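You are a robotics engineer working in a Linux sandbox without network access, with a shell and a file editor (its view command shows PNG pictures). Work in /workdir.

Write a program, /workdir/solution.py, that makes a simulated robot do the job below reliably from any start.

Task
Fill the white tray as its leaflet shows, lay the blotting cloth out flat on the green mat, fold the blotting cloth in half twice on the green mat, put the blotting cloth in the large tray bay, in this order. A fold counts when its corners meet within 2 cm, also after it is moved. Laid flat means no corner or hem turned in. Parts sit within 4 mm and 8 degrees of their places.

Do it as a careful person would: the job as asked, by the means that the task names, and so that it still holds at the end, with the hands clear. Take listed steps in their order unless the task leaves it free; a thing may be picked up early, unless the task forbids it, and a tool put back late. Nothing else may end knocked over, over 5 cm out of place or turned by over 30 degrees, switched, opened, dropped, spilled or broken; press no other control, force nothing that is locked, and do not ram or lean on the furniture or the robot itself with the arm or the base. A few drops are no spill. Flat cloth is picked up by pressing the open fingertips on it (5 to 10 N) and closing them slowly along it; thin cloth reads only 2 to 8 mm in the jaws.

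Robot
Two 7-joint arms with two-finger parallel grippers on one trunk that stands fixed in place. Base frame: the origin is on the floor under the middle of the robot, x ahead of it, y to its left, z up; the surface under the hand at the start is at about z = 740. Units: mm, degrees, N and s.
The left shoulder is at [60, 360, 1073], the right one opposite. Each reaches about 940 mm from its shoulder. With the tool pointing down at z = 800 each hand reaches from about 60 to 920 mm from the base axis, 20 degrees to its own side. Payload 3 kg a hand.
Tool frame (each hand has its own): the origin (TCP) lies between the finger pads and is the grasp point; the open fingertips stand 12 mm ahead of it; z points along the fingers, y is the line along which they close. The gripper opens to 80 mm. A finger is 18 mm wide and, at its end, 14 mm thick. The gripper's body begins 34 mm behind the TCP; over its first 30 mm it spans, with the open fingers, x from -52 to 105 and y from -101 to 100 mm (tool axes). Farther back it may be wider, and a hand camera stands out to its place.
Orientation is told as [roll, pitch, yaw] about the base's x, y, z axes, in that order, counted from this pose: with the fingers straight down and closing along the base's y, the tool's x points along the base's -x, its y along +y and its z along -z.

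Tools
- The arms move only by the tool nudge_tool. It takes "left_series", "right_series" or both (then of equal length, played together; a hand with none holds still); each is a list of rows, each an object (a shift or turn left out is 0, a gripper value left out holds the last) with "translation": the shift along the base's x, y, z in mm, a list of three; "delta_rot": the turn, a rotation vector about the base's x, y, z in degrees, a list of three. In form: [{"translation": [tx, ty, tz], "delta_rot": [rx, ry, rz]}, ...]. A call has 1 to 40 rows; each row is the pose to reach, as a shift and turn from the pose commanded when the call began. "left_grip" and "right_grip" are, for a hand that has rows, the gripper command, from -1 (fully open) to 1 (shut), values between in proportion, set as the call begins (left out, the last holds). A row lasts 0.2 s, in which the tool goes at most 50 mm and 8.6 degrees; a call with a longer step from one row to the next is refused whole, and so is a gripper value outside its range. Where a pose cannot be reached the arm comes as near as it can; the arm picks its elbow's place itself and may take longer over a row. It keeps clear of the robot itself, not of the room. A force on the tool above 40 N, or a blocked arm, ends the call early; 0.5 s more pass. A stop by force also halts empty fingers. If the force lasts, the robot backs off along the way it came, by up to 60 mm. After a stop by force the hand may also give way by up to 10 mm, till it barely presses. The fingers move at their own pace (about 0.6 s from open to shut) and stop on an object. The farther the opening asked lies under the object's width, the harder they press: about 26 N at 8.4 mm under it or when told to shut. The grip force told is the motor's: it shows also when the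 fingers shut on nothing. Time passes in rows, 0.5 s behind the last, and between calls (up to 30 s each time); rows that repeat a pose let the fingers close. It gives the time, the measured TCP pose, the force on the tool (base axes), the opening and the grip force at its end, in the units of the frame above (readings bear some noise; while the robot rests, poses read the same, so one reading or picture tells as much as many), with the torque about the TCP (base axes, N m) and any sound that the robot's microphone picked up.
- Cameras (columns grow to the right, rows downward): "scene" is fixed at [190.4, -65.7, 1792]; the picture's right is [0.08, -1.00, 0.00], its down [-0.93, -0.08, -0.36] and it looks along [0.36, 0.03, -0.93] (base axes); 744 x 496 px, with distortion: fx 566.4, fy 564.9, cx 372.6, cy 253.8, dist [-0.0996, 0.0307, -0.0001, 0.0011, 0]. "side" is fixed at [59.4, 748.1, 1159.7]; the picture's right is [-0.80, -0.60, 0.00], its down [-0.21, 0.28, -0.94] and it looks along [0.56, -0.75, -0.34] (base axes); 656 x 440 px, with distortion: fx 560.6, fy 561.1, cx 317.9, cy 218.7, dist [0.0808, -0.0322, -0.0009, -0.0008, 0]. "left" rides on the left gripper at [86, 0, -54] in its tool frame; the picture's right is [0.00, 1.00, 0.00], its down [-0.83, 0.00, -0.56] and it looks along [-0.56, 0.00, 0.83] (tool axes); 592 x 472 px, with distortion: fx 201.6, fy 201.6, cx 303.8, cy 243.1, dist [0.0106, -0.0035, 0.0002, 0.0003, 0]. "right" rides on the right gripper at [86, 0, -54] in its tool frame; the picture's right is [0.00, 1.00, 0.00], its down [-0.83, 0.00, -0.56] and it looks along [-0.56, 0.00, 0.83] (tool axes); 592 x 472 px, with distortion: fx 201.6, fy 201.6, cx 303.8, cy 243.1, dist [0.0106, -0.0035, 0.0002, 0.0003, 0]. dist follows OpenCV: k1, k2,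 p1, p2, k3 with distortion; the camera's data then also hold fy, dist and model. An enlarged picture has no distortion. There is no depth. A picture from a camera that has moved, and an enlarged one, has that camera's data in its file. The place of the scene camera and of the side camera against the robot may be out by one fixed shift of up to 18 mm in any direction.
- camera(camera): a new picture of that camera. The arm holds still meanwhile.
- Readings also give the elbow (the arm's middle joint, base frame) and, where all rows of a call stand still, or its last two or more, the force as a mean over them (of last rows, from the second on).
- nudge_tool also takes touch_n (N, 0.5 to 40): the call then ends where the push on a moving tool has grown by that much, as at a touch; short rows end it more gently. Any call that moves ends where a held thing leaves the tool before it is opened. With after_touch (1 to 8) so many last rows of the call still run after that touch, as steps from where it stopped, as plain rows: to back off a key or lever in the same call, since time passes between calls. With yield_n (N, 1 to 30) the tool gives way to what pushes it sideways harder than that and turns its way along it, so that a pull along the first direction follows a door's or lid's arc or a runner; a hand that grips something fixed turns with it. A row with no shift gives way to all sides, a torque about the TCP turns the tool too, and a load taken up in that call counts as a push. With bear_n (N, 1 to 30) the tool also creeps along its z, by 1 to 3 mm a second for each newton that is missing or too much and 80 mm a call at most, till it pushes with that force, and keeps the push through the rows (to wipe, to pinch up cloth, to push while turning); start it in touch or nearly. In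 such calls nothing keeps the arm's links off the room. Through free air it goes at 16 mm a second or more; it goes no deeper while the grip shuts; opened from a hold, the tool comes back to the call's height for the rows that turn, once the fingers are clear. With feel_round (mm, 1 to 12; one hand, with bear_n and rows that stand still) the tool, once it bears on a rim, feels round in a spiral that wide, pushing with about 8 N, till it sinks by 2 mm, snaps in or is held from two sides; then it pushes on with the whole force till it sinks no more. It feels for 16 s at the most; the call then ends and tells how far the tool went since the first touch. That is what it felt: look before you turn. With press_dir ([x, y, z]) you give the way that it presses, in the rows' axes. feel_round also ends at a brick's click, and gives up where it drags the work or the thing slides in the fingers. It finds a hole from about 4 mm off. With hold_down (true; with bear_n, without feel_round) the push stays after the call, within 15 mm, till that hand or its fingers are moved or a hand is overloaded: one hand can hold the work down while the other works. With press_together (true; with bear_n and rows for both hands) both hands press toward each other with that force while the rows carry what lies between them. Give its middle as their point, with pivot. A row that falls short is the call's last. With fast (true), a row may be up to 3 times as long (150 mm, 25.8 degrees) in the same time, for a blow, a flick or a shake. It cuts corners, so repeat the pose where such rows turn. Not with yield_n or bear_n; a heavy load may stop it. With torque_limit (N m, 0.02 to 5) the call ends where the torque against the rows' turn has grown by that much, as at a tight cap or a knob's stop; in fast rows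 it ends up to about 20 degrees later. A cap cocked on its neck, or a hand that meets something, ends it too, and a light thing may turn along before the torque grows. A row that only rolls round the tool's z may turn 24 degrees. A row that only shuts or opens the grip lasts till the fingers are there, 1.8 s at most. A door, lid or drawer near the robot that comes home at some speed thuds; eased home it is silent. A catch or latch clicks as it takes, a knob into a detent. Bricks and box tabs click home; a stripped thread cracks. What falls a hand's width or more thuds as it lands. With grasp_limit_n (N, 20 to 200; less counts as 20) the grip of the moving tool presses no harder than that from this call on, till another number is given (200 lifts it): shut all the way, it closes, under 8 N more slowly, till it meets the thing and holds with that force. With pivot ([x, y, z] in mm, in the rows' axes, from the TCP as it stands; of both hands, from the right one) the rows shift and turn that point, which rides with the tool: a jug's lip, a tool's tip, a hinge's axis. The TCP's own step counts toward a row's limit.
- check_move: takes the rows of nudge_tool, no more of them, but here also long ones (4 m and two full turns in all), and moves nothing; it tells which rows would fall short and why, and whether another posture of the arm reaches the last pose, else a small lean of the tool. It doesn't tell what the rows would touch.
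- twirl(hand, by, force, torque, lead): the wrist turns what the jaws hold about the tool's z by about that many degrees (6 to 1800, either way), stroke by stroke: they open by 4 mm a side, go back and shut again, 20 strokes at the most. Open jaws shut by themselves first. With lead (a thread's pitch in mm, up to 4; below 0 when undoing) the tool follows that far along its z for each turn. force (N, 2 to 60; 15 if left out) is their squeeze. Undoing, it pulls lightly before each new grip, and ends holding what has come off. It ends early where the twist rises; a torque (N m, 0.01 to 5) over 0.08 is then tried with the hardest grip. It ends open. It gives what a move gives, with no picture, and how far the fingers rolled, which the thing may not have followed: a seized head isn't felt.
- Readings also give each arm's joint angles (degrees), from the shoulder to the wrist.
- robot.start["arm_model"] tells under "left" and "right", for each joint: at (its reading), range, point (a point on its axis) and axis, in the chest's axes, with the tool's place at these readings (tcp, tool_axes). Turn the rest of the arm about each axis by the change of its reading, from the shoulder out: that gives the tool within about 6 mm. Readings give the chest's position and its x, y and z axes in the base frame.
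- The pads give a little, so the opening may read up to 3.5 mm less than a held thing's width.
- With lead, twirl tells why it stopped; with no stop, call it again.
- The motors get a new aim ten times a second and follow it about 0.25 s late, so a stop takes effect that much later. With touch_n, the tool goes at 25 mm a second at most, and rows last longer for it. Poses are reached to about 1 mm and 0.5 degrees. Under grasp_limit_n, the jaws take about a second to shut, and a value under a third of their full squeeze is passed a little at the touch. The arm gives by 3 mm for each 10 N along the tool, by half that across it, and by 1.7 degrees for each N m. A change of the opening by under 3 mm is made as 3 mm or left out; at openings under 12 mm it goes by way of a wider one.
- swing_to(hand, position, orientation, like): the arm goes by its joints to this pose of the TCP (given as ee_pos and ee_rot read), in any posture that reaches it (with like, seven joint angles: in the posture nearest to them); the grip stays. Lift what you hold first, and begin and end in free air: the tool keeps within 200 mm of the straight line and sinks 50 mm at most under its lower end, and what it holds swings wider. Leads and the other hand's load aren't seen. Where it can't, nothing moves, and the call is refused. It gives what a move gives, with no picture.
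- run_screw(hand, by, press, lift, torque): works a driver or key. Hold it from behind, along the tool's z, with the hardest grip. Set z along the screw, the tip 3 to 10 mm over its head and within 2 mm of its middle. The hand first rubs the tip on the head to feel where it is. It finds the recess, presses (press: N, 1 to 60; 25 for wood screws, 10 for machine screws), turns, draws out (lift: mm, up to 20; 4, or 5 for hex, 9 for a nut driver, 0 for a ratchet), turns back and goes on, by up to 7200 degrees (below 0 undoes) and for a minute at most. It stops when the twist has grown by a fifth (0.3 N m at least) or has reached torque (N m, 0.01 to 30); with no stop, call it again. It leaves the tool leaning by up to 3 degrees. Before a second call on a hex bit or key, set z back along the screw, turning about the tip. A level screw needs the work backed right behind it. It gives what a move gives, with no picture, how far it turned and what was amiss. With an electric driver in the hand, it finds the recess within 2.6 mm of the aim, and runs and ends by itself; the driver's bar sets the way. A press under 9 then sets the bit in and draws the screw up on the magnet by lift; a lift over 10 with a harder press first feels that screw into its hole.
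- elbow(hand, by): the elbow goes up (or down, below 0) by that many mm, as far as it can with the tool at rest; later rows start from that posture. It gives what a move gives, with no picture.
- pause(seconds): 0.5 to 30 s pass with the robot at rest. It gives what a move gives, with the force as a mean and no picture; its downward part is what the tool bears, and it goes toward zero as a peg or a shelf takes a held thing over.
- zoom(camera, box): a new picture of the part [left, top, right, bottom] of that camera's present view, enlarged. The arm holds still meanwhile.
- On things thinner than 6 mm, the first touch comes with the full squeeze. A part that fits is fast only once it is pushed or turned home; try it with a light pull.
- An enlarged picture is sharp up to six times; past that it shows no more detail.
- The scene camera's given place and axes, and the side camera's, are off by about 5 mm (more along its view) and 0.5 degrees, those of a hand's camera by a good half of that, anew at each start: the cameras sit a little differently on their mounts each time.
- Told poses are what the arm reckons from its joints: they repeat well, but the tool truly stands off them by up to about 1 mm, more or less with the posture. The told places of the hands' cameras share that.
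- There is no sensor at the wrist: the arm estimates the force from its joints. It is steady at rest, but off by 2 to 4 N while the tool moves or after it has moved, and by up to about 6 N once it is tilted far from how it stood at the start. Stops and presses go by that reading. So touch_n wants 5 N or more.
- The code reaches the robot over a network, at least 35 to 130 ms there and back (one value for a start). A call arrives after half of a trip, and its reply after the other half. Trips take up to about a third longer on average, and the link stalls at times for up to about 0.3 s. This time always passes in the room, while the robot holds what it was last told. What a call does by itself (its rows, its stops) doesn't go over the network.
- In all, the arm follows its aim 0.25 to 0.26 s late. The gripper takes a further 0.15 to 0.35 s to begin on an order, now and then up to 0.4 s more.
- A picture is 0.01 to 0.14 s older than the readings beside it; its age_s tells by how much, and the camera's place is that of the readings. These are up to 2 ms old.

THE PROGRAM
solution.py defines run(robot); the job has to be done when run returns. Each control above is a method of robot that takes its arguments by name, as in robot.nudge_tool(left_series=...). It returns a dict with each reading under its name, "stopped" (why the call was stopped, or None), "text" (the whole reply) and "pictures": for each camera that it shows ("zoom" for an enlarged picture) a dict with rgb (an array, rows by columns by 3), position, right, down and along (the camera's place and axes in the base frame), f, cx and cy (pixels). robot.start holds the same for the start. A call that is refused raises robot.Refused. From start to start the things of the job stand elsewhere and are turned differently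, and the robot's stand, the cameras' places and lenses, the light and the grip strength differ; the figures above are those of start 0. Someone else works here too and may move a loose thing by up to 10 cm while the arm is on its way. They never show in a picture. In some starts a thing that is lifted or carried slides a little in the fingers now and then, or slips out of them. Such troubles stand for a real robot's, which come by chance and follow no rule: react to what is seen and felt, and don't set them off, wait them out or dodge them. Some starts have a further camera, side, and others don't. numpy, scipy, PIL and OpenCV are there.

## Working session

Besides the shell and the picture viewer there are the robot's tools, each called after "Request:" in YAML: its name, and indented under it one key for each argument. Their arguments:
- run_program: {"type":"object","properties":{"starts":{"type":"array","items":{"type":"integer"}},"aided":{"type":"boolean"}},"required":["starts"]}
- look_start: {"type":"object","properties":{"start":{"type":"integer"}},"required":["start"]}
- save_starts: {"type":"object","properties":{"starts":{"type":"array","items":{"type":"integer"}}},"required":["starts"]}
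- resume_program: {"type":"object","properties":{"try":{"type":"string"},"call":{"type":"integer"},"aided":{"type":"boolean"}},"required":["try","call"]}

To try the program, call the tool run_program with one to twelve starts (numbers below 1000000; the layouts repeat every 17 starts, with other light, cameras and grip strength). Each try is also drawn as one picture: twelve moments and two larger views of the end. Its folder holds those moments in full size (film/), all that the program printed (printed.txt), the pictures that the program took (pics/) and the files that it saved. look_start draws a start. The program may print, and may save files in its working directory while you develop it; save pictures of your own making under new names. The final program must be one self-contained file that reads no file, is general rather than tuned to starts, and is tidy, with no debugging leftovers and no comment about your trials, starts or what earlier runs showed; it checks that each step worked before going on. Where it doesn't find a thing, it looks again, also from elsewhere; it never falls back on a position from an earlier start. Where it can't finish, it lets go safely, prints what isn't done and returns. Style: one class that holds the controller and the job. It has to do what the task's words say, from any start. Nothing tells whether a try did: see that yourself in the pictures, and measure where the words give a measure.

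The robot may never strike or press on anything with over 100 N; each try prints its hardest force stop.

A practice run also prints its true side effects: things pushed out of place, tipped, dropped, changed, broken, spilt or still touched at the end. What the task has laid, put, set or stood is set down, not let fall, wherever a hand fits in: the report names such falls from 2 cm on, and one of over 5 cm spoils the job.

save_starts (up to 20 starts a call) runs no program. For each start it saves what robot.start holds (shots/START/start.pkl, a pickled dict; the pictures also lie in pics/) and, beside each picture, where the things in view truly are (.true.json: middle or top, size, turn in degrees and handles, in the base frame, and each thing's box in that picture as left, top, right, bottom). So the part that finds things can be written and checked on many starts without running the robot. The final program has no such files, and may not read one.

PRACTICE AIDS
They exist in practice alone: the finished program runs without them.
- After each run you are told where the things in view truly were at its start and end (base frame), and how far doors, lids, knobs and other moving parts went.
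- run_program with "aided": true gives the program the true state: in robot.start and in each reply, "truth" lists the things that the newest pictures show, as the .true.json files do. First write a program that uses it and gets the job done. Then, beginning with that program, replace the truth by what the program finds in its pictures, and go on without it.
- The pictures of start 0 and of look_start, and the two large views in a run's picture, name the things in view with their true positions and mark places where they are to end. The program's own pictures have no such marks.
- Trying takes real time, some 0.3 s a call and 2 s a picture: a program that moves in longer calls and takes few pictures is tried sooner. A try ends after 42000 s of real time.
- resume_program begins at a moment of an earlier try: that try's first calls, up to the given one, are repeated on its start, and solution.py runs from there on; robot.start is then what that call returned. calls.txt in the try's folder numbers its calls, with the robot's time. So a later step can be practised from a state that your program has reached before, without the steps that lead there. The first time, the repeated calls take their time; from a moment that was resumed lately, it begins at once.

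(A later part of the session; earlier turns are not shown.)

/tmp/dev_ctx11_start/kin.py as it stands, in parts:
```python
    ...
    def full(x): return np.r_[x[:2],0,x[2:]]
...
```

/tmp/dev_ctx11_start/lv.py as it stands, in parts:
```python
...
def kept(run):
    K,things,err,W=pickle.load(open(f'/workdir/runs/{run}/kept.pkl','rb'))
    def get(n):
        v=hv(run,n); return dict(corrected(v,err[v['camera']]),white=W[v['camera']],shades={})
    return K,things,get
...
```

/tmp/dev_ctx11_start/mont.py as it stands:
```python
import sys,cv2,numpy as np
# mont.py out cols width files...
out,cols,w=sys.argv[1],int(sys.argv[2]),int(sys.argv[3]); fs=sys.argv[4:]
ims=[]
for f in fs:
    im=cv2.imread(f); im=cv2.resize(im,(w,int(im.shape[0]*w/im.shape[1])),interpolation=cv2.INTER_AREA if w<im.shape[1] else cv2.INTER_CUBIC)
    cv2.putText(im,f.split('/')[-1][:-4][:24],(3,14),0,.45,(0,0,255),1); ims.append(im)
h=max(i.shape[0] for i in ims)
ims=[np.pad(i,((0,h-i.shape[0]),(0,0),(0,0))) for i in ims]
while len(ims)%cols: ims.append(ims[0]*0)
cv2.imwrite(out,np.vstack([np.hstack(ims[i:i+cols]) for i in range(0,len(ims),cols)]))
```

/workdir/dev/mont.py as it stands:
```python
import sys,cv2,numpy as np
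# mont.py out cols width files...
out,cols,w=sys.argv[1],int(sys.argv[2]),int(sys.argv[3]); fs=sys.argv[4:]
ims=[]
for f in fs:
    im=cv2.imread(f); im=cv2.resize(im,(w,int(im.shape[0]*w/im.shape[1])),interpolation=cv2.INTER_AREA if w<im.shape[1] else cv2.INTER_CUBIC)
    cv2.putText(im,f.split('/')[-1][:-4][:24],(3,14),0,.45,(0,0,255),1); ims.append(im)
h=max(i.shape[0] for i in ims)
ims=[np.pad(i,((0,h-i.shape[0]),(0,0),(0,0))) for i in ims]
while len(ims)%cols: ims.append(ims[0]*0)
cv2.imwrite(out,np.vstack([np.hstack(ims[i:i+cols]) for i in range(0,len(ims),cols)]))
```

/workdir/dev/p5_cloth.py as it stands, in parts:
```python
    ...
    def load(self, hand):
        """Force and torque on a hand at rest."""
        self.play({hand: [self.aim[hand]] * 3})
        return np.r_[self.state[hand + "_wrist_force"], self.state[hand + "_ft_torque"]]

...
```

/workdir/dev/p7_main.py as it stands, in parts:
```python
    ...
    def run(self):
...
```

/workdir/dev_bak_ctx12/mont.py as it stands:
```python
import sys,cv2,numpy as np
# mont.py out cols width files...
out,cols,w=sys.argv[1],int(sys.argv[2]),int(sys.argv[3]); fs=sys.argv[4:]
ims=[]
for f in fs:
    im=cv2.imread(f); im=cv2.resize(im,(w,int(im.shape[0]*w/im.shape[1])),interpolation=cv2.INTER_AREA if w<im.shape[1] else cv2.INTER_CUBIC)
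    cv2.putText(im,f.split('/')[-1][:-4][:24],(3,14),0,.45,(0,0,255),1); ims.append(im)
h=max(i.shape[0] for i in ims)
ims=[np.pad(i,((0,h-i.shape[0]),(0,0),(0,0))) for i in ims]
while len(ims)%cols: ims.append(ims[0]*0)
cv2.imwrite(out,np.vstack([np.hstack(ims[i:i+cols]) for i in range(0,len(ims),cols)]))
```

View /tmp/a.png

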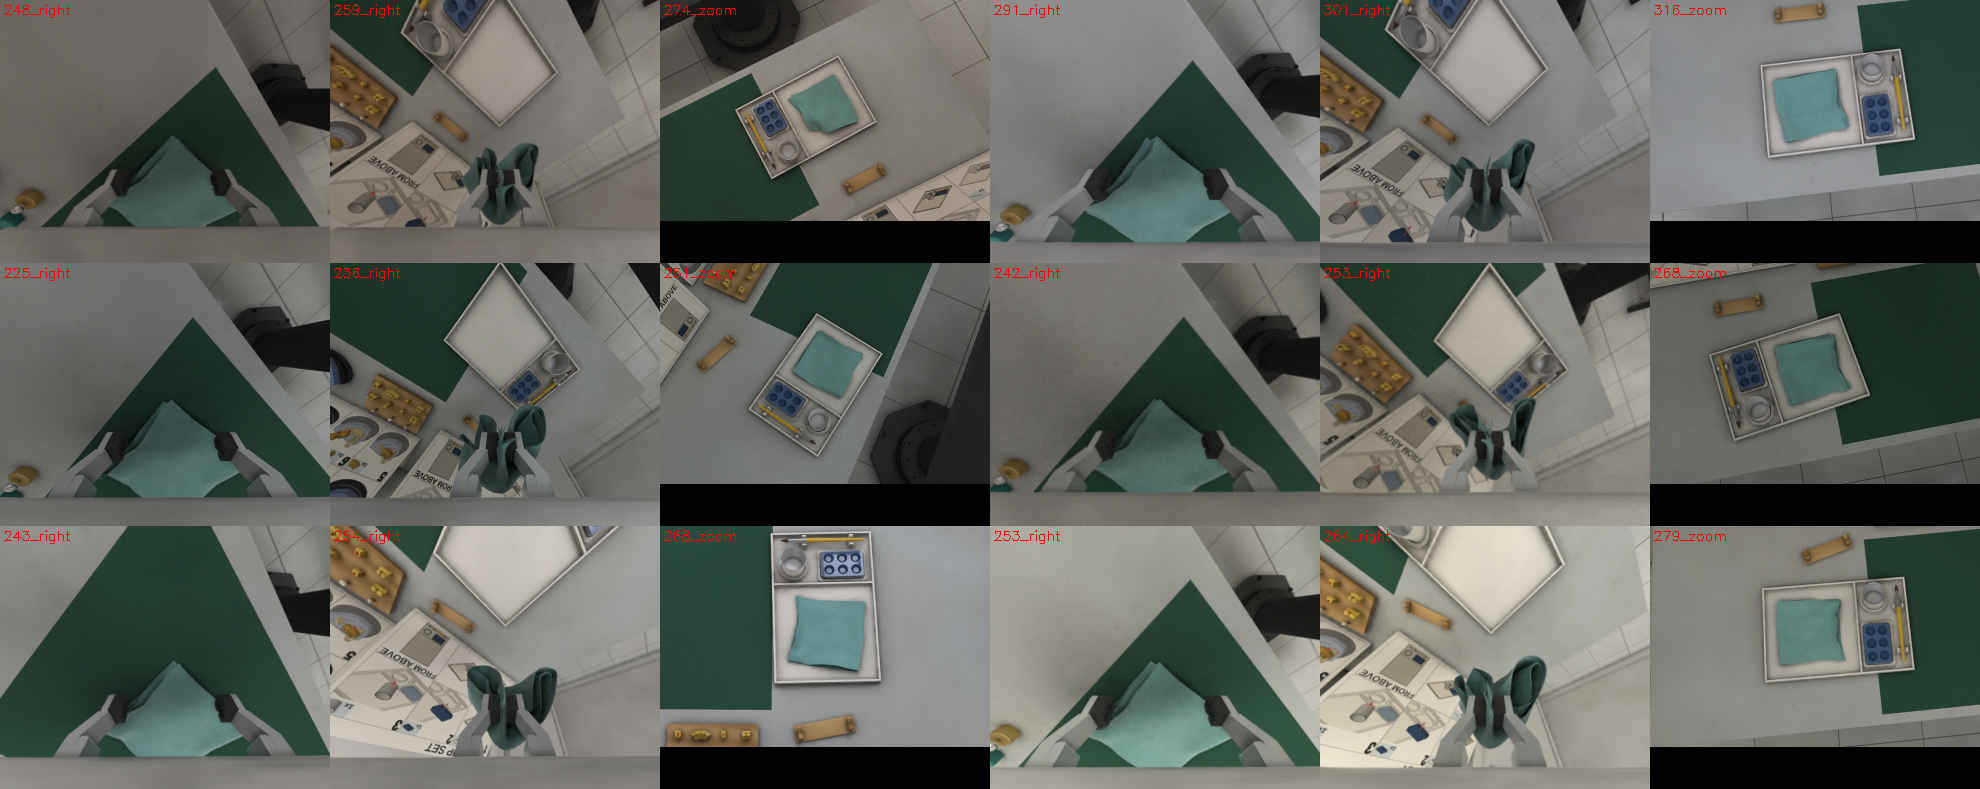

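```bash
cd /workdir; python3 - <<'E'
import glob,cv2,numpy as np,pickle,json
rows=[[],[]]
for s in (19,26,29,18,21,28):
    d=f'runs/073_start{s}/pics/'
    fs=sorted(glob.glob(d+'*.png')); sc=[i for i,f in enumerate(fs) if f.endswith('scene.png') and fs[i-1].endswith('zoom.png') and fs[i-2].endswith('right.png') and fs[i-3].endswith('right.png')]
    i=sc[-1]
    im=cv2.imread(fs[i-2])[240:420,220:400]; im=cv2.resize(im,(330,330),interpolation=cv2.INTER_CUBIC); im=np.clip(im*1.5,0,255).astype(np.uint8); rows[0].append(im)
    k=pickle.load(open(f'runs/073_start{s}/kept.pkl','rb'))[0][-1]; C=np.array(k[2]['own_corners']); mid=np.array(k[2]['centre']); c=C.mean(0); mid=c+(mid-c)*0.3
    j=json.load(open(fs[i-1][:-4]+'.json')); n=330; g=np.linspace(65,-65,n); P=np.stack([*np.meshgrid(mid[0]+g,mid[1]+g,indexing='ij'),np.full((n,n),747.)],-1)
    q=(P-j['position'])@np.c_[j['right'],j['down'],j['along']]
    r=cv2.remap(cv2.imread(fs[i-1]),(q[...,0]/q[...,2]*j['f']+j['cx']).astype('f'),(q[...,1]/q[...,2]*j['f']+j['cy']).astype('f'),cv2.INTER_CUBIC); rows[1].append(np.clip(r*1.3,0,255).astype(np.uint8))
cv2.imwrite('/tmp/a.png',np.vstack([np.hstack(r) for r in rows]))
E
for s in 0 1 7; do cat runs/072_start$s/sub.txt | head -24 | cut -c1-120; echo; done | head -60
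```

```text
a 80 [[25, -3, -6], [21, 0, -5], [25, 1, -5], [22, 2, -3]] 0.2 79.8 [-0.8, 0.2, 3.2]
a 64 [[25, -3, -6], [21, -1, -4], [25, 2, -4], [20, -5, -2]] 0.2 63.8 [-0.5, 0.4, 3.8]
a 48 [[24, 0, -6], [22, 1, -3], [23, 6, -2], [22, 2, 5]] 0.1 47.9 [0.5, -0.1, 3.1]
a 32 [[20, 1, 1], [20, 1, 2], [24, 5, 8], [24, 2, 11]] 0.1 30.4 [0.2, 1.7, 3.0]
a 16 [[18, 0, 0], [21, 0, 7], [22, 2, 12], [24, 1, 17]] 0.0 16.0 [-1.6, 0.8, 2.5]
a sh [[17, 0, -4], [22, 0, 8], [22, 8, 8], [24, -3, 22]] 0.0 4.6 [-1.0, -0.6, 3.1]
a up [[17, 0, -5], [23, 0, 7], [22, 7, 8], [24, -4, 22]] 249.4 4.6 [0.6, -3.2, -1.8]
b 80 [[28, -4, -1], [30, -5, 1], [30, -3, 0], [28, -1, 6]] -0.3 80.2 [-0.1, -0.1, 3.4]
b 64 [[27, -5, -1], [30, -5, 2], [30, -3, 1], [27, -3, 9]] -0.3 63.8 [0.0, -0.6, 2.0]
b 48 [[24, -2, 3], [27, -4, 7], [28, -1, 7], [26, -1, 15]] -0.3 47.9 [0.1, -0.6, 2.0]
b 32 [[21, 0, 6], [25, -2, 9], [25, 0, 11], [26, 0, 17]] -0.3 31.2 [0.3, -0.5, 2.2]
b 16 [[16, -1, 0], [23, -3, 9], [22, 2, 12], [26, 2, 17]] -0.3 16.0 [0.2, -0.5, 2.0]
b sh [[17, 0, -1], [25, 0, 9], [20, 7, 8], [24, 8, 18]] -0.2 4.9 [0.4, -0.7, 2.3]
b up [[17, 0, -1], [25, -1, 9], [20, 7, 8], [24, 8, 18]] 249.7 4.9 [-1.0, -0.9, 0.5]
c 80 [[24, -4, -1], [28, -9, 2], [28, -2, 0], [27, 0, 5]] 0.0 79.8 [-1.9, -1.7, 3.7]
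c 64 [[25, -4, -1], [29, -9, 2], [28, -2, 0], [27, -2, 6]] 0.0 63.8 [-2.7, -3.0, 3.8]
c 48 [[24, 0, 1], [29, -5, 7], [28, -1, 7], [28, 0, 14]] 0.1 47.9 [-3.2, -2.1, 4.0]
c 32 [[20, 3, 4], [27, -3, 8], [25, 0, 9], [28, 1, 14]] 0.1 30.8 [-1.0, -1.6, 3.8]
c 16 [[17, 1, 0], [26, -6, 6], [24, 2, 11], [28, 3, 17]] 0.1 15.2 [-2.6, -2.0, 3.5]
c sh [[18, 0, -2], [28, 0, 9], [23, 6, 7], [25, 11, 17]] 0.3 4.6 [-0.7, -1.6, 3.5]
c up [[17, -1, -1], [28, -1, 9], [24, 6, 7], [25, 10, 17]] 248.9 4.6 [1.6, -2.1, -2.2]

b 80 [[25, -2, -1], [23, 2, -1], [24, 4, 1], [18, 1, 3]] 0.0 79.5 [-0.2, 0.4, 1.4]
b 64 [[25, -3, -1], [23, -3, 0], [23, 1, 0], [17, -3, 3]] 0.0 63.8 [-0.4, 0.4, 1.5]
b 48 [[23, -1, -1], [23, -1, 2], [21, 4, 3], [14, -3, 4]] 0.0 47.8 [-0.3, 0.3, 1.4]
b 32 [[22, 3, -1], [22, 3, 7], [19, 4, 11], [12, -6, 12]] 0.0 32.0 [-0.3, 0.3, 1.5]
b 16 [[18, 3, 2], [22, 2, 3], [18, 0, 19], [8, -6, 13]] 0.0 16.5 [-0.3, 0.3, 1.4]
b sh [[17, 0, -2], [27, -1, 11], [19, -4, 10], [8, -1, 13]] 0.1 3.8 [-0.3, 0.5, 1.9]
b up [[17, 1, -1], [27, 0, 12], [19, -3, 10], [8, 0, 14]] 250.1 3.8 [-0.4, 0.6, -0.7]
c 80 [[25, 2, -1], [29, -3, 0], [23, 4, 2], [16, 0, 7]] 0.3 80.0 [-0.7, 0.5, 0.8]
c 64 [[27, 2, -1], [31, -3, -1], [24, 5, 2], [17, 1, 7]] 0.5 64.0 [-0.8, -0.4, 0.5]
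c 48 [[25, 5, 0], [32, -1, 5], [24, 8, 8], [18, 2, 15]] 0.0 48.0 [-0.6, 0.5, 0.8]
c 32 [[19, 8, 5], [28, 2, 8], [22, 5, 12], [19, 2, 21]] 0.1 31.5 [0.0, 0.2, 1.2]
c 16 [[15, 4, 3], [25, -2, 9], [20, 2, 16], [19, 2, 26]] 0.3 15.8 [-0.7, 0.1, 0.8]
c sh [[16, 0, 0], [25, 0, 18], [19, 3, 11], [21, 1, 27]] 0.4 4.0 [-0.6, 0.2, 1.3]
c up [[16, 0, 1], [26, 0, 18], [20, 3, 11], [21, 1, 26]] 250.0 4.0 [-0.8, 0.3, 0.4]
d 80 [[23, 1, -5], [27, -8, -1], [21, 6, -5], [19, 4, 5]] -0.3 80.0 [-0.6, 0.2, 1.5]
d 64 [[24, 2, -6], [28, -7, -2], [22, 6, -5], [21, 5, 5]] -0.1 64.0 [-1.3, -0.6, 2.6]
d 48 [[24, 0, -4], [31, -8, 2], [24, 3, -1], [23, 1, 7]] 0.1 46.8 [-3.2, -1.1, 3.6]
d 32 [[18, 3, -1], [29, -4, 4], [21, 5, 0], [22, 5, 10]] -0.3 32.2 [-1.6, -0.5, 4.2]
d 16 [[16, 5, 0], [28, -3, 2], [19, 5, 1], [21, 5, 9]] -0.1 16.0 [-1.3, -1.2, 3.3]
d sh [[14, 1, -4], [28, -1, 2], [17, 2, -2], [21, 2, 9]] -0.2 4.8 [-1.2, -0.5, 3.8]
d up [[14, 1, -4], [29, -1, 2], [18, 2, -3], [21, 1, 9]] 249.0 4.8 [-1.0, 0.5, -1.0]

b 80 [[27, -1, -1], [25, -1, 0], [26, 2, 4], [18, -7, 4]] 0.4 79.6 [1.5, -1.1, 1.6]
b 64 [[26, -2, -1], [24, -2, 0], [25, 2, 2], [19, -7, 4]] 0.5 63.7 [1.4, -1.2, 1.7]
b 48 [[24, 0, -1], [27, 2, 2], [24, 7, 5], [18, -4, 8]] 0.5 47.5 [1.5, -1.4, 1.7]
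b 32 [[18, 7, 4], [24, 0, 14], [21, 5, 18], [15, -6, 15]] 0.5 32.4 [1.4, -1.3, 1.6]
b 16 [[13, 5, 8], [16, -5, 23], [16, -3, 26], [13, -6, 17]] 0.5 13.0 [1.4, -1.3, 1.8]
b sh [[13, 0, 1], [21, -1, 23], [22, -5, 16], [13, -2, 16]] 0.7 4.3 [1.6, -1.3, 2.0]
b up [[12, 0, 1], [21, 0, 23], [22, -5, 15], [13, -2, 17]] 250.0 4.3 [0.9, -2.0, 0.2]
d 80 [[19, 10, -6], [26, 3, 2], [21, 6, 2], [14, -1, 2]] 1.2 79.9 [1.4, -1.3, 2.4]
d 64 [[20, 10, -6], [27, 2, 2], [22, 6, 1], [15, -1, 2]] 1.3 64.1 [1.4, -1.6, 1.1]
d 48 [[20, 4, -6], [30, -2, 6], [24, 2, 7], [18, -5, 5]] 0.4 47.9 [1.3, -1.2, 1.2]
d 32 [[18, 7, 0], [31, -3, 7], [25, 2, 11], [20, -5, 10]] 0.6 29.9 [1.0, -0.6, -0.8]
d 16 [[15, 6, 1], [30, -7, 3], [23, 0, 11], [18, -6, 8]] 0.8 14.0 [1.6, -1.3, -1.2]
d sh [[12, 2, -4], [30, 3, 2], [22, 0, 0], [17, -1, 7]] 1.2 4.3 [1.4, -1.4, -0.5]
d up [[12, 1, -4], [31, 2, 2], [22, -1, 1], [18, -2, 8]] 250.6 4.3 [0.5, -0.2, -0.6]
e 80 [[24, 8, 1], [32, -2, 8], [25, 7, 7], [20, -1, 8]] 0.9 79.9 [-0.3, -0.4, 0.7]
e 64 [[25, 8, 1], [32, -2, 8], [26, 8, 6], [20, -1, 8]] 1.0 64.1 [0.0, -0.6, 1.0]
```

View /tmp/a.png

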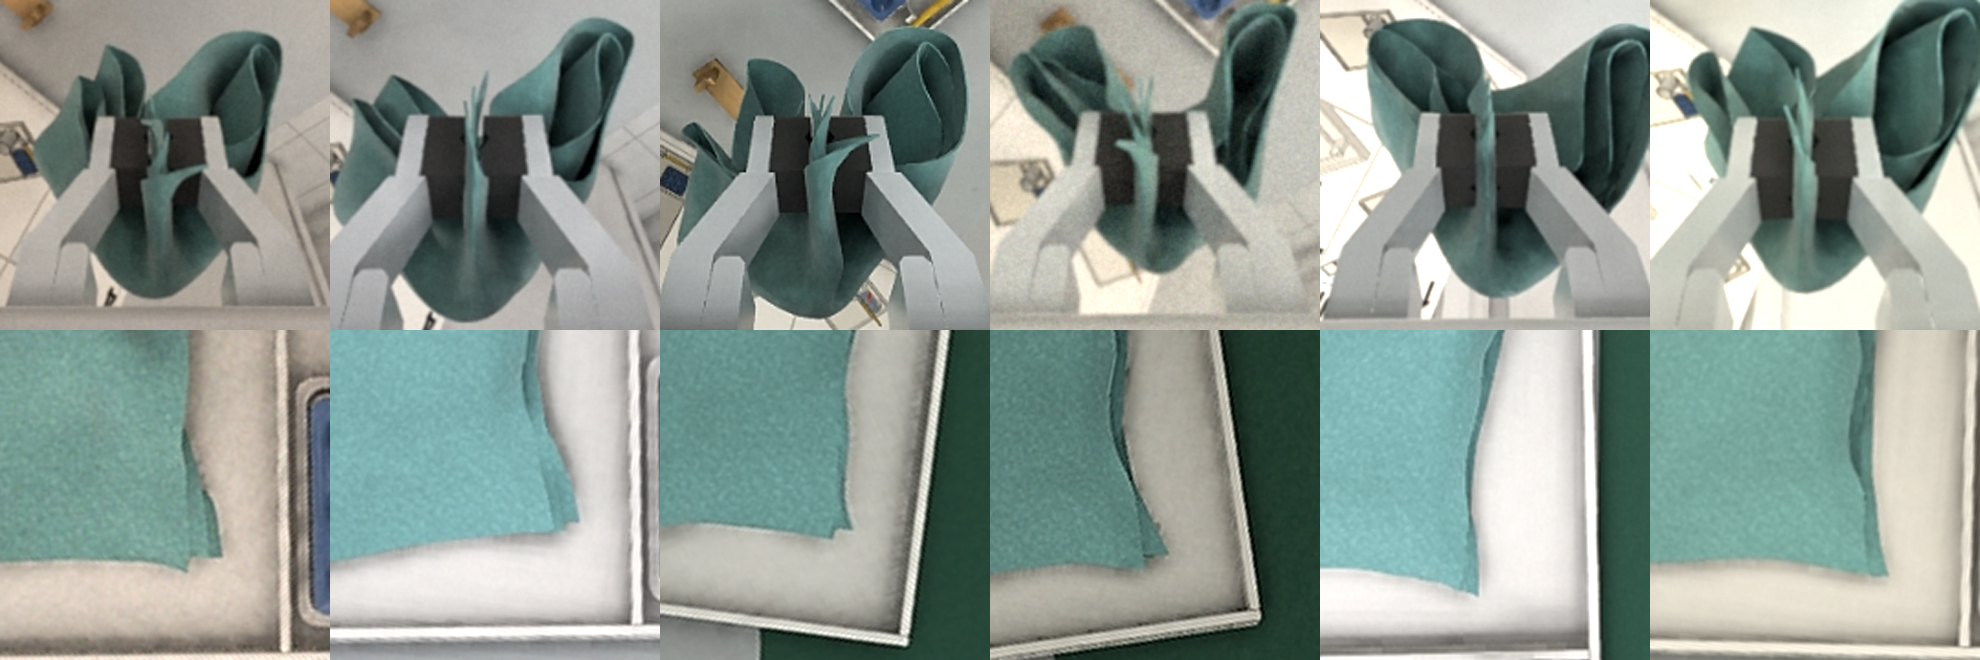

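```bash
cd /workdir; cat dev/t_v5.py | head -40; for s in 0 1 2 3 5 7 9 10 13 14 15; do echo "== $s: $(grep -o 'GAP [0-9]* \[\[[^ ]*' runs/067_start$s/printed.txt | tr '\n' ' ')"; grep -E "(up|dn|op)" runs/067_start$s/sub.txt | head -3 | tr -d ' ' | cut -c1-70 | tr '\n' ' '; echo; done
```

```text
    def sub(self,tag,hand='right'):
        if tag=='0': return print('over',self.over,'w',self.width(hand),end=' ')
        if tag in('lo','un'): return
        if tag=='sh': return print('P',self.mode,'w',self.width(hand),'z',round(lowest(self.pose(hand),0)[0]-BENCH,1),end=' ')
        r=self.robot.camera(camera=hand); t={t['name']:t for t in r.get('truth',[])}.get('blotting cloth') or self.tr().get('blotting cloth')
        if t is None: return
        C=np.array(t['own_corners'],float)[self.order]
        I=lambda a:str(np.round(a).astype(int).tolist()).replace(' ','')
        if tag=='rel': return print(tag,I(C[2:]-C[0])[1:-1],end=' | ')
        p,r=self.pose(hand); D=np.linalg.norm(C[:,None]-C,axis=2).max()
        L=(C-carry((p,r),[0,0,TIP]))@r*[1,1,-1]
        print(tag,round(D),I(L)[1:-1] if tag=='up' else '',end=' | ')
    def again(self):
        c=self.corners(self.cloth); mid=np.mean(c,axis=0)+[25,15,0]; yaw=self.take_corner('right')
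        touch,end=mid+toward(yaw)*100,mid-toward(yaw)*(95-CORNER_DEPTH)
        over=self.tips('right',at_height(touch,BENCH+PACKET_HANG+79),yaw,0,toward(yaw)[:2]*CORNER_PITCH)
        self.carry_cloth([{'right':p} for p in self.between('right',self.aim['right'],over,ease(np.arange(1,11)/10))])
        self.lay_packet('right',yaw,touch,end); self.see_cloth(self.cloth_place()); self.rep('again')
        print('  moved',(np.mean(self.corners(self.cloth),axis=0)-mid)[:2].round())
    def run(self):
        import traceback
        i=[0,1,2,3,5,7,9,10,12,13,14,15].index(self.number()); self.over=[-9,-12][i//2%2]; self.mode='AB'[i%2]
        self.wrap_log('shortfall',lambda r,*a:r and print('short',r,end=' '))
        try:
            self.calibrate(); self.survey('tray','leaflet','rest',*PLACES); self.see_cloth()
            for self.stage,step in enumerate((self.spread_cloth,self.fold_across,self.fold_over,self.put_away)):
                if self.stage==3: self.again(); self.mode='AB'[self.mode=='A']
                step(); self.see_cloth(carry(self.things["tray"], [*BAY, 0]) if self.stage == 3 else self.cloth_place()); self.rep(self.cloth_stage())
                if self.cloth_stage()==0 and self.stage<2: return
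            print('  moved',(local(self.things['tray'],np.mean(self.corners(self.cloth),axis=0))[:2]-BAY).round())
        except Exception as e:
            print(traceback.format_exc()[-400:] if not isinstance(e,Unfinished) else e)
== 0: GAP 7 [[0,4,1],[-4,5,2],[-2,6,3]] GAP 11 [[-2,-2,2],[-3,7,1],[-3,9,4]] GAP 15 [[3,-8,3],[-4,3,0],[-3,6,5]] 

== 1: GAP 7 [[0,4,1],[-4,6,1],[-1,6,2]] GAP 23 [[8,-22,0],[-2,-16,1],[-2,-12,3]] GAP 48 [[12,-46,4],[8,-40,11],[6,-36,15]] 

== 2: GAP 11 [[-1,5,0],[-7,6,3],[-5,8,6]] GAP 21 [[-2,-20,0],[-3,-18,3],[-6,-18,8]] GAP 31 [[-12,-29,0],[-13,-27,0],[-13,-26,1]] 

== 3: GAP 7 [[1,2,1],[-3,2,2],[4,4,3]] GAP 15 [[2,-14,5],[-2,-2,1],[6,0,8]] GAP 14 [[-1,-10,6],[-2,2,0],[2,4,7]] 

== 5: GAP 6 [[1,4,1],[-2,5,2],[-1,5,3]] GAP 11 [[-1,-2,1],[-8,4,1],[-8,6,5]] GAP 13 [[-2,-3,0],[-7,5,3],[-5,8,7]] 

== 7: GAP 12 [[0,0,1],[-3,2,5],[9,2,4]] GAP 18 [[-7,2,0],[1,-1,8],[9,-1,8]] GAP 16 [[-5,-5,0],[1,-1,8],[7,0,9]] 

== 9: GAP 8 [[-2,7,0],[0,4,1],[5,5,3]] GAP 137 [[-96,-93,1],[-97,-95,1],[-93,-100,2]] GAP 172 [[-104,-128,-11],[-106,-130,-12],[-112,-131,2]] 

== 10: GAP 9 [[1,5,1],[-6,6,2],[-5,6,4]] GAP 13 [[0,-10,0],[-3,0,1],[-1,1,7]] GAP 16 [[0,-10,4],[-1,2,1],[0,6,6]] 

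== 13: GAP 7 [[2,3,1],[-5,4,1],[-1,4,3]] GAP 13 [[-2,0,0],[-8,10,4],[1,9,7]] GAP 16 [[1,-6,0],[-5,5,0],[-2,9,6]] 

== 14: GAP 9 [[2,0,1],[-5,1,2],[-3,2,8]] GAP 14 [[-1,-7,3],[-3,1,2],[3,4,10]] GAP 27 [[-11,-25,2],[-8,-15,0],[-7,-9,1]] 

== 15: GAP 8 [[-2,5,0],[-3,7,1],[1,6,4]] GAP 21 [[-19,-3,0],[-18,-1,1],[-20,5,2]] GAP 35 [[-25,-19,0],[-24,-21,0],[-28,-20,8]] 
grep: runs/067_start0/sub.txt: No such file or directory
grep: runs/067_start1/sub.txt: No such file or directory
grep: runs/067_start2/sub.txt: No such file or directory
grep: runs/067_start3/sub.txt: No such file or directory
grep: runs/067_start5/sub.txt: No such file or directory
grep: runs/067_start7/sub.txt: No such file or directory
grep: runs/067_start9/sub.txt: No such file or directory
grep: runs/067_start10/sub.txt: No such file or directory
grep: runs/067_start13/sub.txt: No such file or directory
grep: runs/067_start14/sub.txt: No such file or directory
grep: runs/067_start15/sub.txt: No such file or directory
```

```bash
cd /workdir; for s in 0 1 2 3 5 7 10 13 14 15; do echo "== $s"; grep -E "^P |^over|P [AB]" runs/067_start$s/printed.txt | grep -o "P [AB].*GAP [0-9]*" | cut -c1-150; done; ls runs/067_start1/pics | tail -32 | grep png | tr '\n' ' '
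```

```text
== 0
P A w 4.6 z 1.4 up 21 [19,6,8],[24,-5,21],[21,0,15],[22,-2,28] | dn 22  | op 20  | S again GAP 11
P B w 4.9 z 0.4 up 14 [11,-2,-5],[24,0,1],[15,0,2],[17,2,6] | dn 14  | op 13  | S 4 GAP 15
== 1
P B w 5.2 z -0.1 up 24 [18,-1,3],[20,-3,4],[23,3,15],[24,9,24] | dn 25  | op 29  | S again GAP 23
P A w 4.2 z -0.4 up 30 [5,2,-4],[19,-2,-2],[17,-4,2],[21,-10,18] | dn 30  | op 33  | S 4 GAP 48
== 2
P A w 4.4 z -0.0 up 37 [7,-3,-12],[21,-2,3],[18,-5,10],[21,11,19] | dn 38  | op 35  | S again GAP 21
P B w 4.4 z 0.2 up 28 [7,1,0],[20,-1,-2],[18,-4,3],[29,-3,16] | dn 28  | op 29  | S 4 GAP 31
== 3
P B w 4.0 z 0.7 up 28 [14,0,-3],[26,1,9],[26,2,11],[19,-2,25] | dn 28  | op 27  | S again GAP 15
P A w 4.0 z 0.2 up 19 [9,-1,0],[23,1,10],[17,1,5],[15,1,18] | dn 20  | op 17  | S 4 GAP 14
== 5
P A w 4.3 z 1.3 up 23 [13,0,3],[16,0,4],[22,2,15],[20,12,21] | dn 23  | op 26  | S again GAP 11
P B w 4.0 z 0.3 up 25 [16,1,0],[21,-1,4],[21,6,12],[27,-2,23] | dn 24  | op 20  | S 4 GAP 13
== 7
P B w 4.7 z 0.5 up 21 [15,1,-6],[19,2,-6],[20,-1,14],[13,-1,10] | dn 21  | op 17  | S again GAP 18
P A w 4.3 z 0.1 up 18 [12,2,-2],[23,2,1],[19,-4,9],[18,-1,15] | dn 18  | op 16  | S 4 GAP 16
== 10
P B w 3.6 z 1.2 up 29 [14,1,-5],[26,-1,3],[19,-5,5],[25,-6,22] | dn 30  | op 23  | S again GAP 13
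P A w 4.0 z 0.2 up 16 [8,0,-4],[23,1,1],[14,1,2],[18,1,7] | dn 16  | op 16  | S 4 GAP 16
== 13
P B w 4.2 z 0.5 up 30 [19,2,-4],[16,-1,16],[24,4,15],[21,-10,23] | dn 30  | op 30  | S again GAP 13
P A w 4.8 z 0.4 up 16 [14,-1,-3],[22,1,-5],[16,1,-1],[18,2,10] | dn 14  | op 16  | S 4 GAP 16
== 14
P A w 4.3 z 0.3 up 35 [15,2,-2],[24,1,10],[22,-4,7],[14,1,33] | dn 35  | op 33  | S again GAP 14
P B w 4.1 z 0.2 up 18 [8,0,-3],[23,1,0],[16,1,2],[16,1,12] | dn 17  | op 17  | S 4 GAP 27
== 15
P B w 5.3 z -0.1 up 28 [15,-3,-1],[27,-4,12],[22,0,12],[23,10,22] | dn 28  | op 31  | S again GAP 21
P A w 4.4 z 0.7 up 34 [5,0,-3],[27,-5,13],[18,0,9],[25,-3,24] | dn 35  | op 37  | S 4 GAP 35
128_right.png 149_zoom.png 150_scene.png 152_right.png 161_right.png 164_right.png 169_right.png 180_zoom.png 181_scene.png 183_right.png 191_right.png 194_right.png 196_right.png 200_right.png 211_zoom.png 212_scene.png 
```

```bash
cd /workdir; python3 - <<'E'
import glob,cv2,numpy as np,pickle,json
d='runs/073_start17/'
kept=pickle.load(open(d+'kept.pkl','rb'))[0]
fs=sorted(glob.glob(d+'pics/*.png')); print([f.split('/')[-1][:-4] for f in fs][40:90])
for k in kept[:3]: print(k[2]['own_corners'])
E
awk '{printf "%s:%s:%s ",$1,$2,substr($4,1,2)}' runs/073_start17/calls.txt | cut -c1400-2500; python3 dev/topv.py /tmp/a.png 0 1 073_start17; python3 dev/topv.py /tmp/b.png 1 1 073_start17; python3 dev/mont.py /tmp/a.png 2 420 /tmp/a.png /tmp/b.png
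```

```text
['102_left', '104_left', '107_left', '108_scene', '112_right', '119_right', '128_zoom', '129_zoom', '130_zoom', '131_zoom', '132_zoom', '133_zoom', '134_zoom', '135_zoom', '139_right', '140_left', '169_zoom', '176_zoom', '177_zoom', '178_scene', '181_right', '182_left', '208_zoom', '215_zoom', '216_zoom', '217_scene', '220_right', '221_left', '247_zoom', '248_zoom', '249_scene', '251_right', '259_zoom', '260_zoom', '261_zoom', '262_zoom', '264_left', '267_left', '268_scene', '269_scene', '271_left', '273_left', '274_scene', '278_right', '284_right', '292_zoom', '293_zoom', '294_zoom', '295_zoom', '296_zoom']
[[406.0, -439.0, 741.0], [667.0, -389.0, 741.0], [602.0, -146.0, 741.0], [378.0, -177.0, 741.0]]
[[396.0, -436.0, 741.0], [585.0, -407.0, 741.0], [569.0, -158.0, 741.0], [376.0, -172.0, 741.0]]
[[393.0, -375.0, 741.0], [547.0, -382.0, 741.0], [642.0, -128.0, 742.0], [429.0, -111.0, 741.0]]
121:231.3:nu 122:236.7:nu 123:238.7:el 124:246.5:nu 125:248.0:nu 126:249.2:nu 127:250.8:nu 128:252.0:nu 129:253.2:nu 130:258.1:nu 131:260.5:nu 132:262.9:nu 133:263.9:nu 134:266.4:nu 135:267.8:nu 136:270.0:nu 137:272.4:nu 138:274.3:nu 139:275.7:nu 140:278.9:nu 141:281.3:sw 142:281.4:zo 143:285.1:nu 144:287.6:nu 145:289.4:nu 146:290.9:nu 147:294.5:nu 148:294.6:zo 149:294.9:zo 150:295.2:ca 151:301.1:nu 152:306.1:nu 153:306.4:ca 154:306.6:ca 155:308.8:nu 156:314.5:nu 157:315.3:nu 158:320.8:nu 159:326.2:nu 160:334.1:nu 161:335.6:nu 162:336.8:nu 163:338.4:nu 164:339.6:nu 165:340.9:nu 166:345.7:nu 167:348.1:nu 168:350.5:nu 169:351.8:nu 170:354.1:nu 171:355.7:nu 172:357.9:nu 173:360.3:nu 174:362.1:nu 175:363.5:nu 176:367.5:nu 177:367.6:zo 178:371.8:nu 179:374.2:nu 180:375.9:nu 181:377.3:nu 182:380.9:nu 183:381.0:zo 184:381.3:zo 185:381.5:ca 186:387.1:nu 187:392.1:nu 188:392.3:ca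 189:392.4:ca 190:394.7:nu 191:400.3:nu 192:401.1:nu 193:406.6:nu 194:412.1:nu 195:420.0:nu 196:421.4:nu 197:422.7:nu 198:424.2:nu 199:425.4:nu 200:426.7:nu 201:431.7:nu 202:433.9:nu 203:436.4:nu 204:439.0:nu 205:440.4
```

View /workdir/runs/073_start22/film.png

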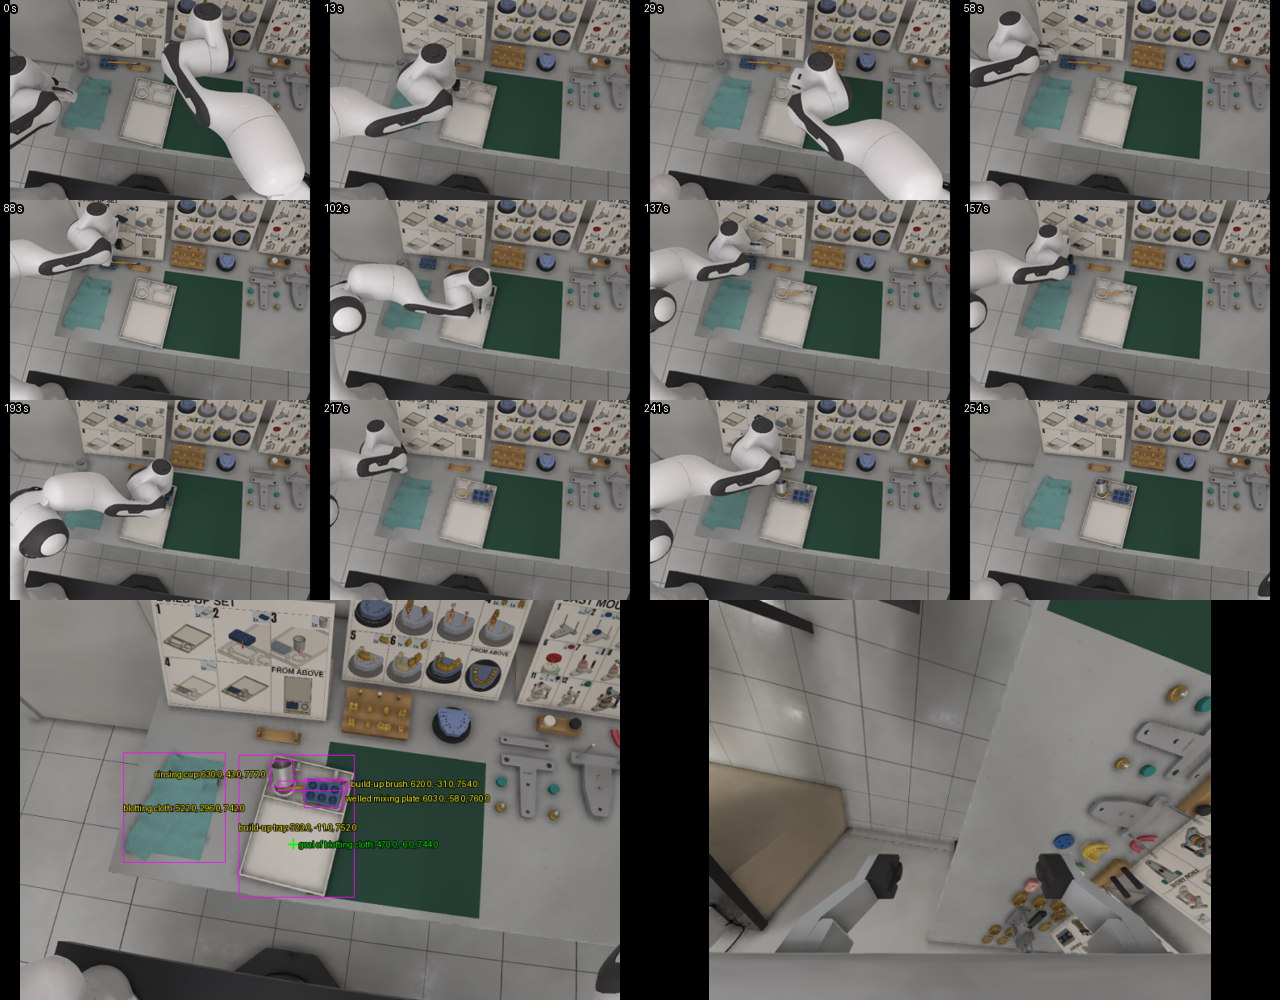

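```bash
cd /workdir; ls runs/073_start27/pics | grep png | tail -26 | tr '\n' ' '; python3 - <<'E'
import glob,cv2,numpy as np
fs=sorted(glob.glob('/workdir/runs/073_start27/pics/*.png'))
h=[f for f in fs if 'left' in f or 'right' in f][-10:-4]
print(h)
import subprocess
subprocess.run(['python3','dev/mont.py','/tmp/b.png','4','470','runs/073_start17/pics/169_zoom.png','runs/073_start17/pics/208_zoom.png']+h)
E
```

```text
041_right.png 051_zoom.png 052_zoom.png 053_zoom.png 054_zoom.png 057_left.png 064_left.png 073_zoom.png 074_zoom.png 075_zoom.png 076_zoom.png 079_left.png 086_left.png 088_left.png 091_left.png 093_left.png 101_zoom.png 102_zoom.png 103_zoom.png 104_zoom.png 107_right.png 111_left.png 114_right.png 118_left.png 121_right.png 124_scene.png ['/workdir/runs/073_start27/pics/079_left.png', '/workdir/runs/073_start27/pics/086_left.png', '/workdir/runs/073_start27/pics/088_left.png', '/workdir/runs/073_start27/pics/091_left.png', '/workdir/runs/073_start27/pics/093_left.png', '/workdir/runs/073_start27/pics/107_right.png']
```

View /tmp/b.png

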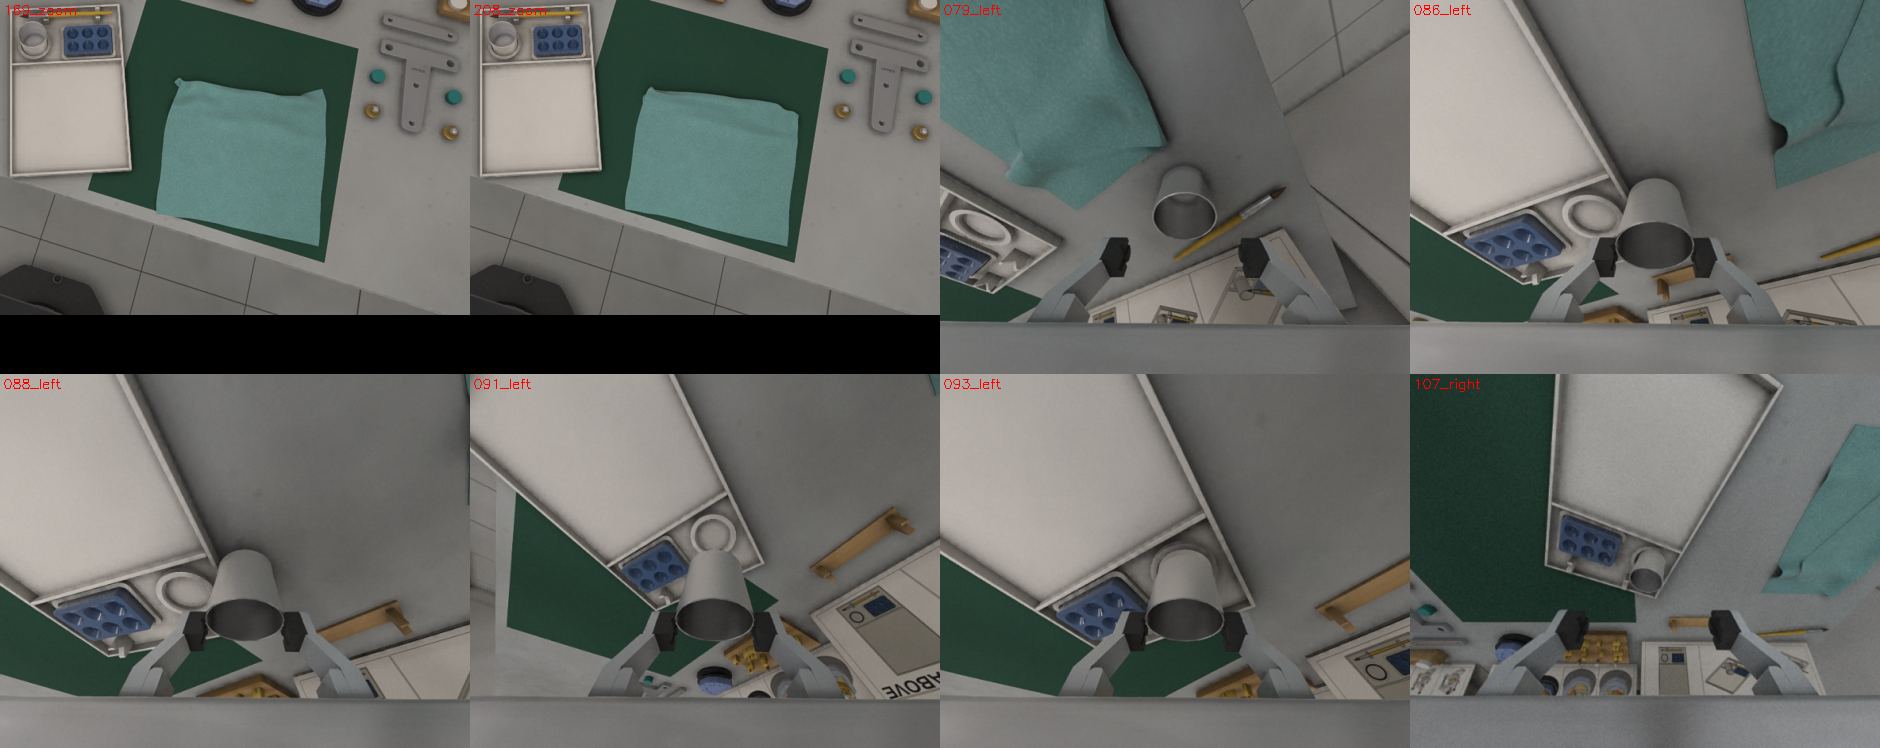

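```bash
cd /workdir; cat dev/offcal.py; cat runs/073_start27/pics/093_left.json | head -c 900; ls runs/073_start27/pics | grep png | head -24 | tr '\n' ' '; sed -n 62,82p runs/073_start27/calls.txt | tr '\n' ';'
```

```text
import sys,json,glob,pickle,time,numpy as np,cv2
sys.path.insert(0,'/workdir')
import solution as S
from scipy.spatial.transform import Rotation
np.set_printoptions(suppress=True,precision=2,linewidth=200)
MAT={0:(555,-255),1:(605,-305),2:(605,-305),3:(455,-355),4:(605,-255),5:(555,-255),6:(605,-205),7:(605,-355),8:(555,-255),9:(605,-305),10:(555,-355),11:(605,-255),12:(555,-205),13:(505,-205),14:(555,-355),15:(555,-405),16:(555,-205)}
def pic(f):
    j=json.load(open(f[:-4]+'.json')); j['rgb']=cv2.imread(f)[:,:,::-1]; return j
class Fake:
    Refused=KeyError
    def __init__(s,d): s.fs=[f for f in sorted(glob.glob(d+'/pics/*.png')) if '/000_' not in f]
    def camera(s,camera): 
        f=s.fs.pop(0); assert f.endswith(camera+'.png'),(f,camera); return {'pictures':{camera:pic(f)}}
    def zoom(s,camera,box): return s.camera('zoom')
class J(S.Job):
    def __init__(s,d):
        s.robot=Fake(d); s.errors={c:np.zeros(6) for c in ('scene','left','right')}; s.white={}; s.P={}; s.seen=[]
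    def park(s,*a): pass
    def width(s,h): return 80.
    def pose(s,h): return s.P[h]
    def look_from(s,hand,point,yaw=0.):
        s.P[hand]=(point+S.UP*S.TIP,S.tool_rot(yaw)); v=s.look(hand); s.seen.append(v); return v
def one(a):
    j=J(a); j.calibrate(); m=j.things['mat']; n=int(a.split('start')[1])%17
    return f"{a[-11:]} mat {(m[0][:2]-MAT[n]).round(1)} {S.heading(m[1][:,0]):.2f} R {j.errors['right']}"
if __name__=='__main__':
    from multiprocessing import Pool
    for r in Pool(6).map(one,sys.argv[1:]): print(r)
{"position": [525.0, -57.5, 864.5], "right": [0.7924, 0.6101, 0.0009], "down": [0.5034, -0.6548, 0.5638], "along": [0.3446, -0.4463, -0.8259], "f": 201.6, "cx": 303.8, "cy": 243.1, "fy": 201.6, "dist": [0.0106, -0.0035, 0.0002, 0.0003, 0], "model": "radial", "age_s": 0.023}000_left.png 000_right.png 000_scene.png 000_side.png 002_scene.png 004_left.png 007_left.png 009_left.png 013_right.png 016_right.png 018_right.png 020_right.png 023_zoom.png 024_zoom.png 025_zoom.png 027_zoom.png 028_zoom.png 029_zoom.png 032_left.png 035_zoom.png 036_zoom.png 037_zoom.png 038_zoom.png 041_right.png 62 119.8 s zoom;63 125.9 s nudge_tool;64 126.0 s camera;65 127.4 s nudge_tool;66 128.8 s nudge_tool;67 130.7 s nudge_tool;68 132.1 s nudge_tool;69 136.4 s nudge_tool;70 136.5 s camera;71 141.0 s nudge_tool;72 141.1 s camera;73 146.1 s nudge_tool;74 146.2 s camera;75 150.9 s nudge_tool;76 151.0 s camera;77 151.9 s nudge_tool;78 153.1 s nudge_tool;79 154.2 s nudge_tool;80 155.8 s nudge_tool;81 157.6 s nudge_tool;82 162.0 s nudge_tool;
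```

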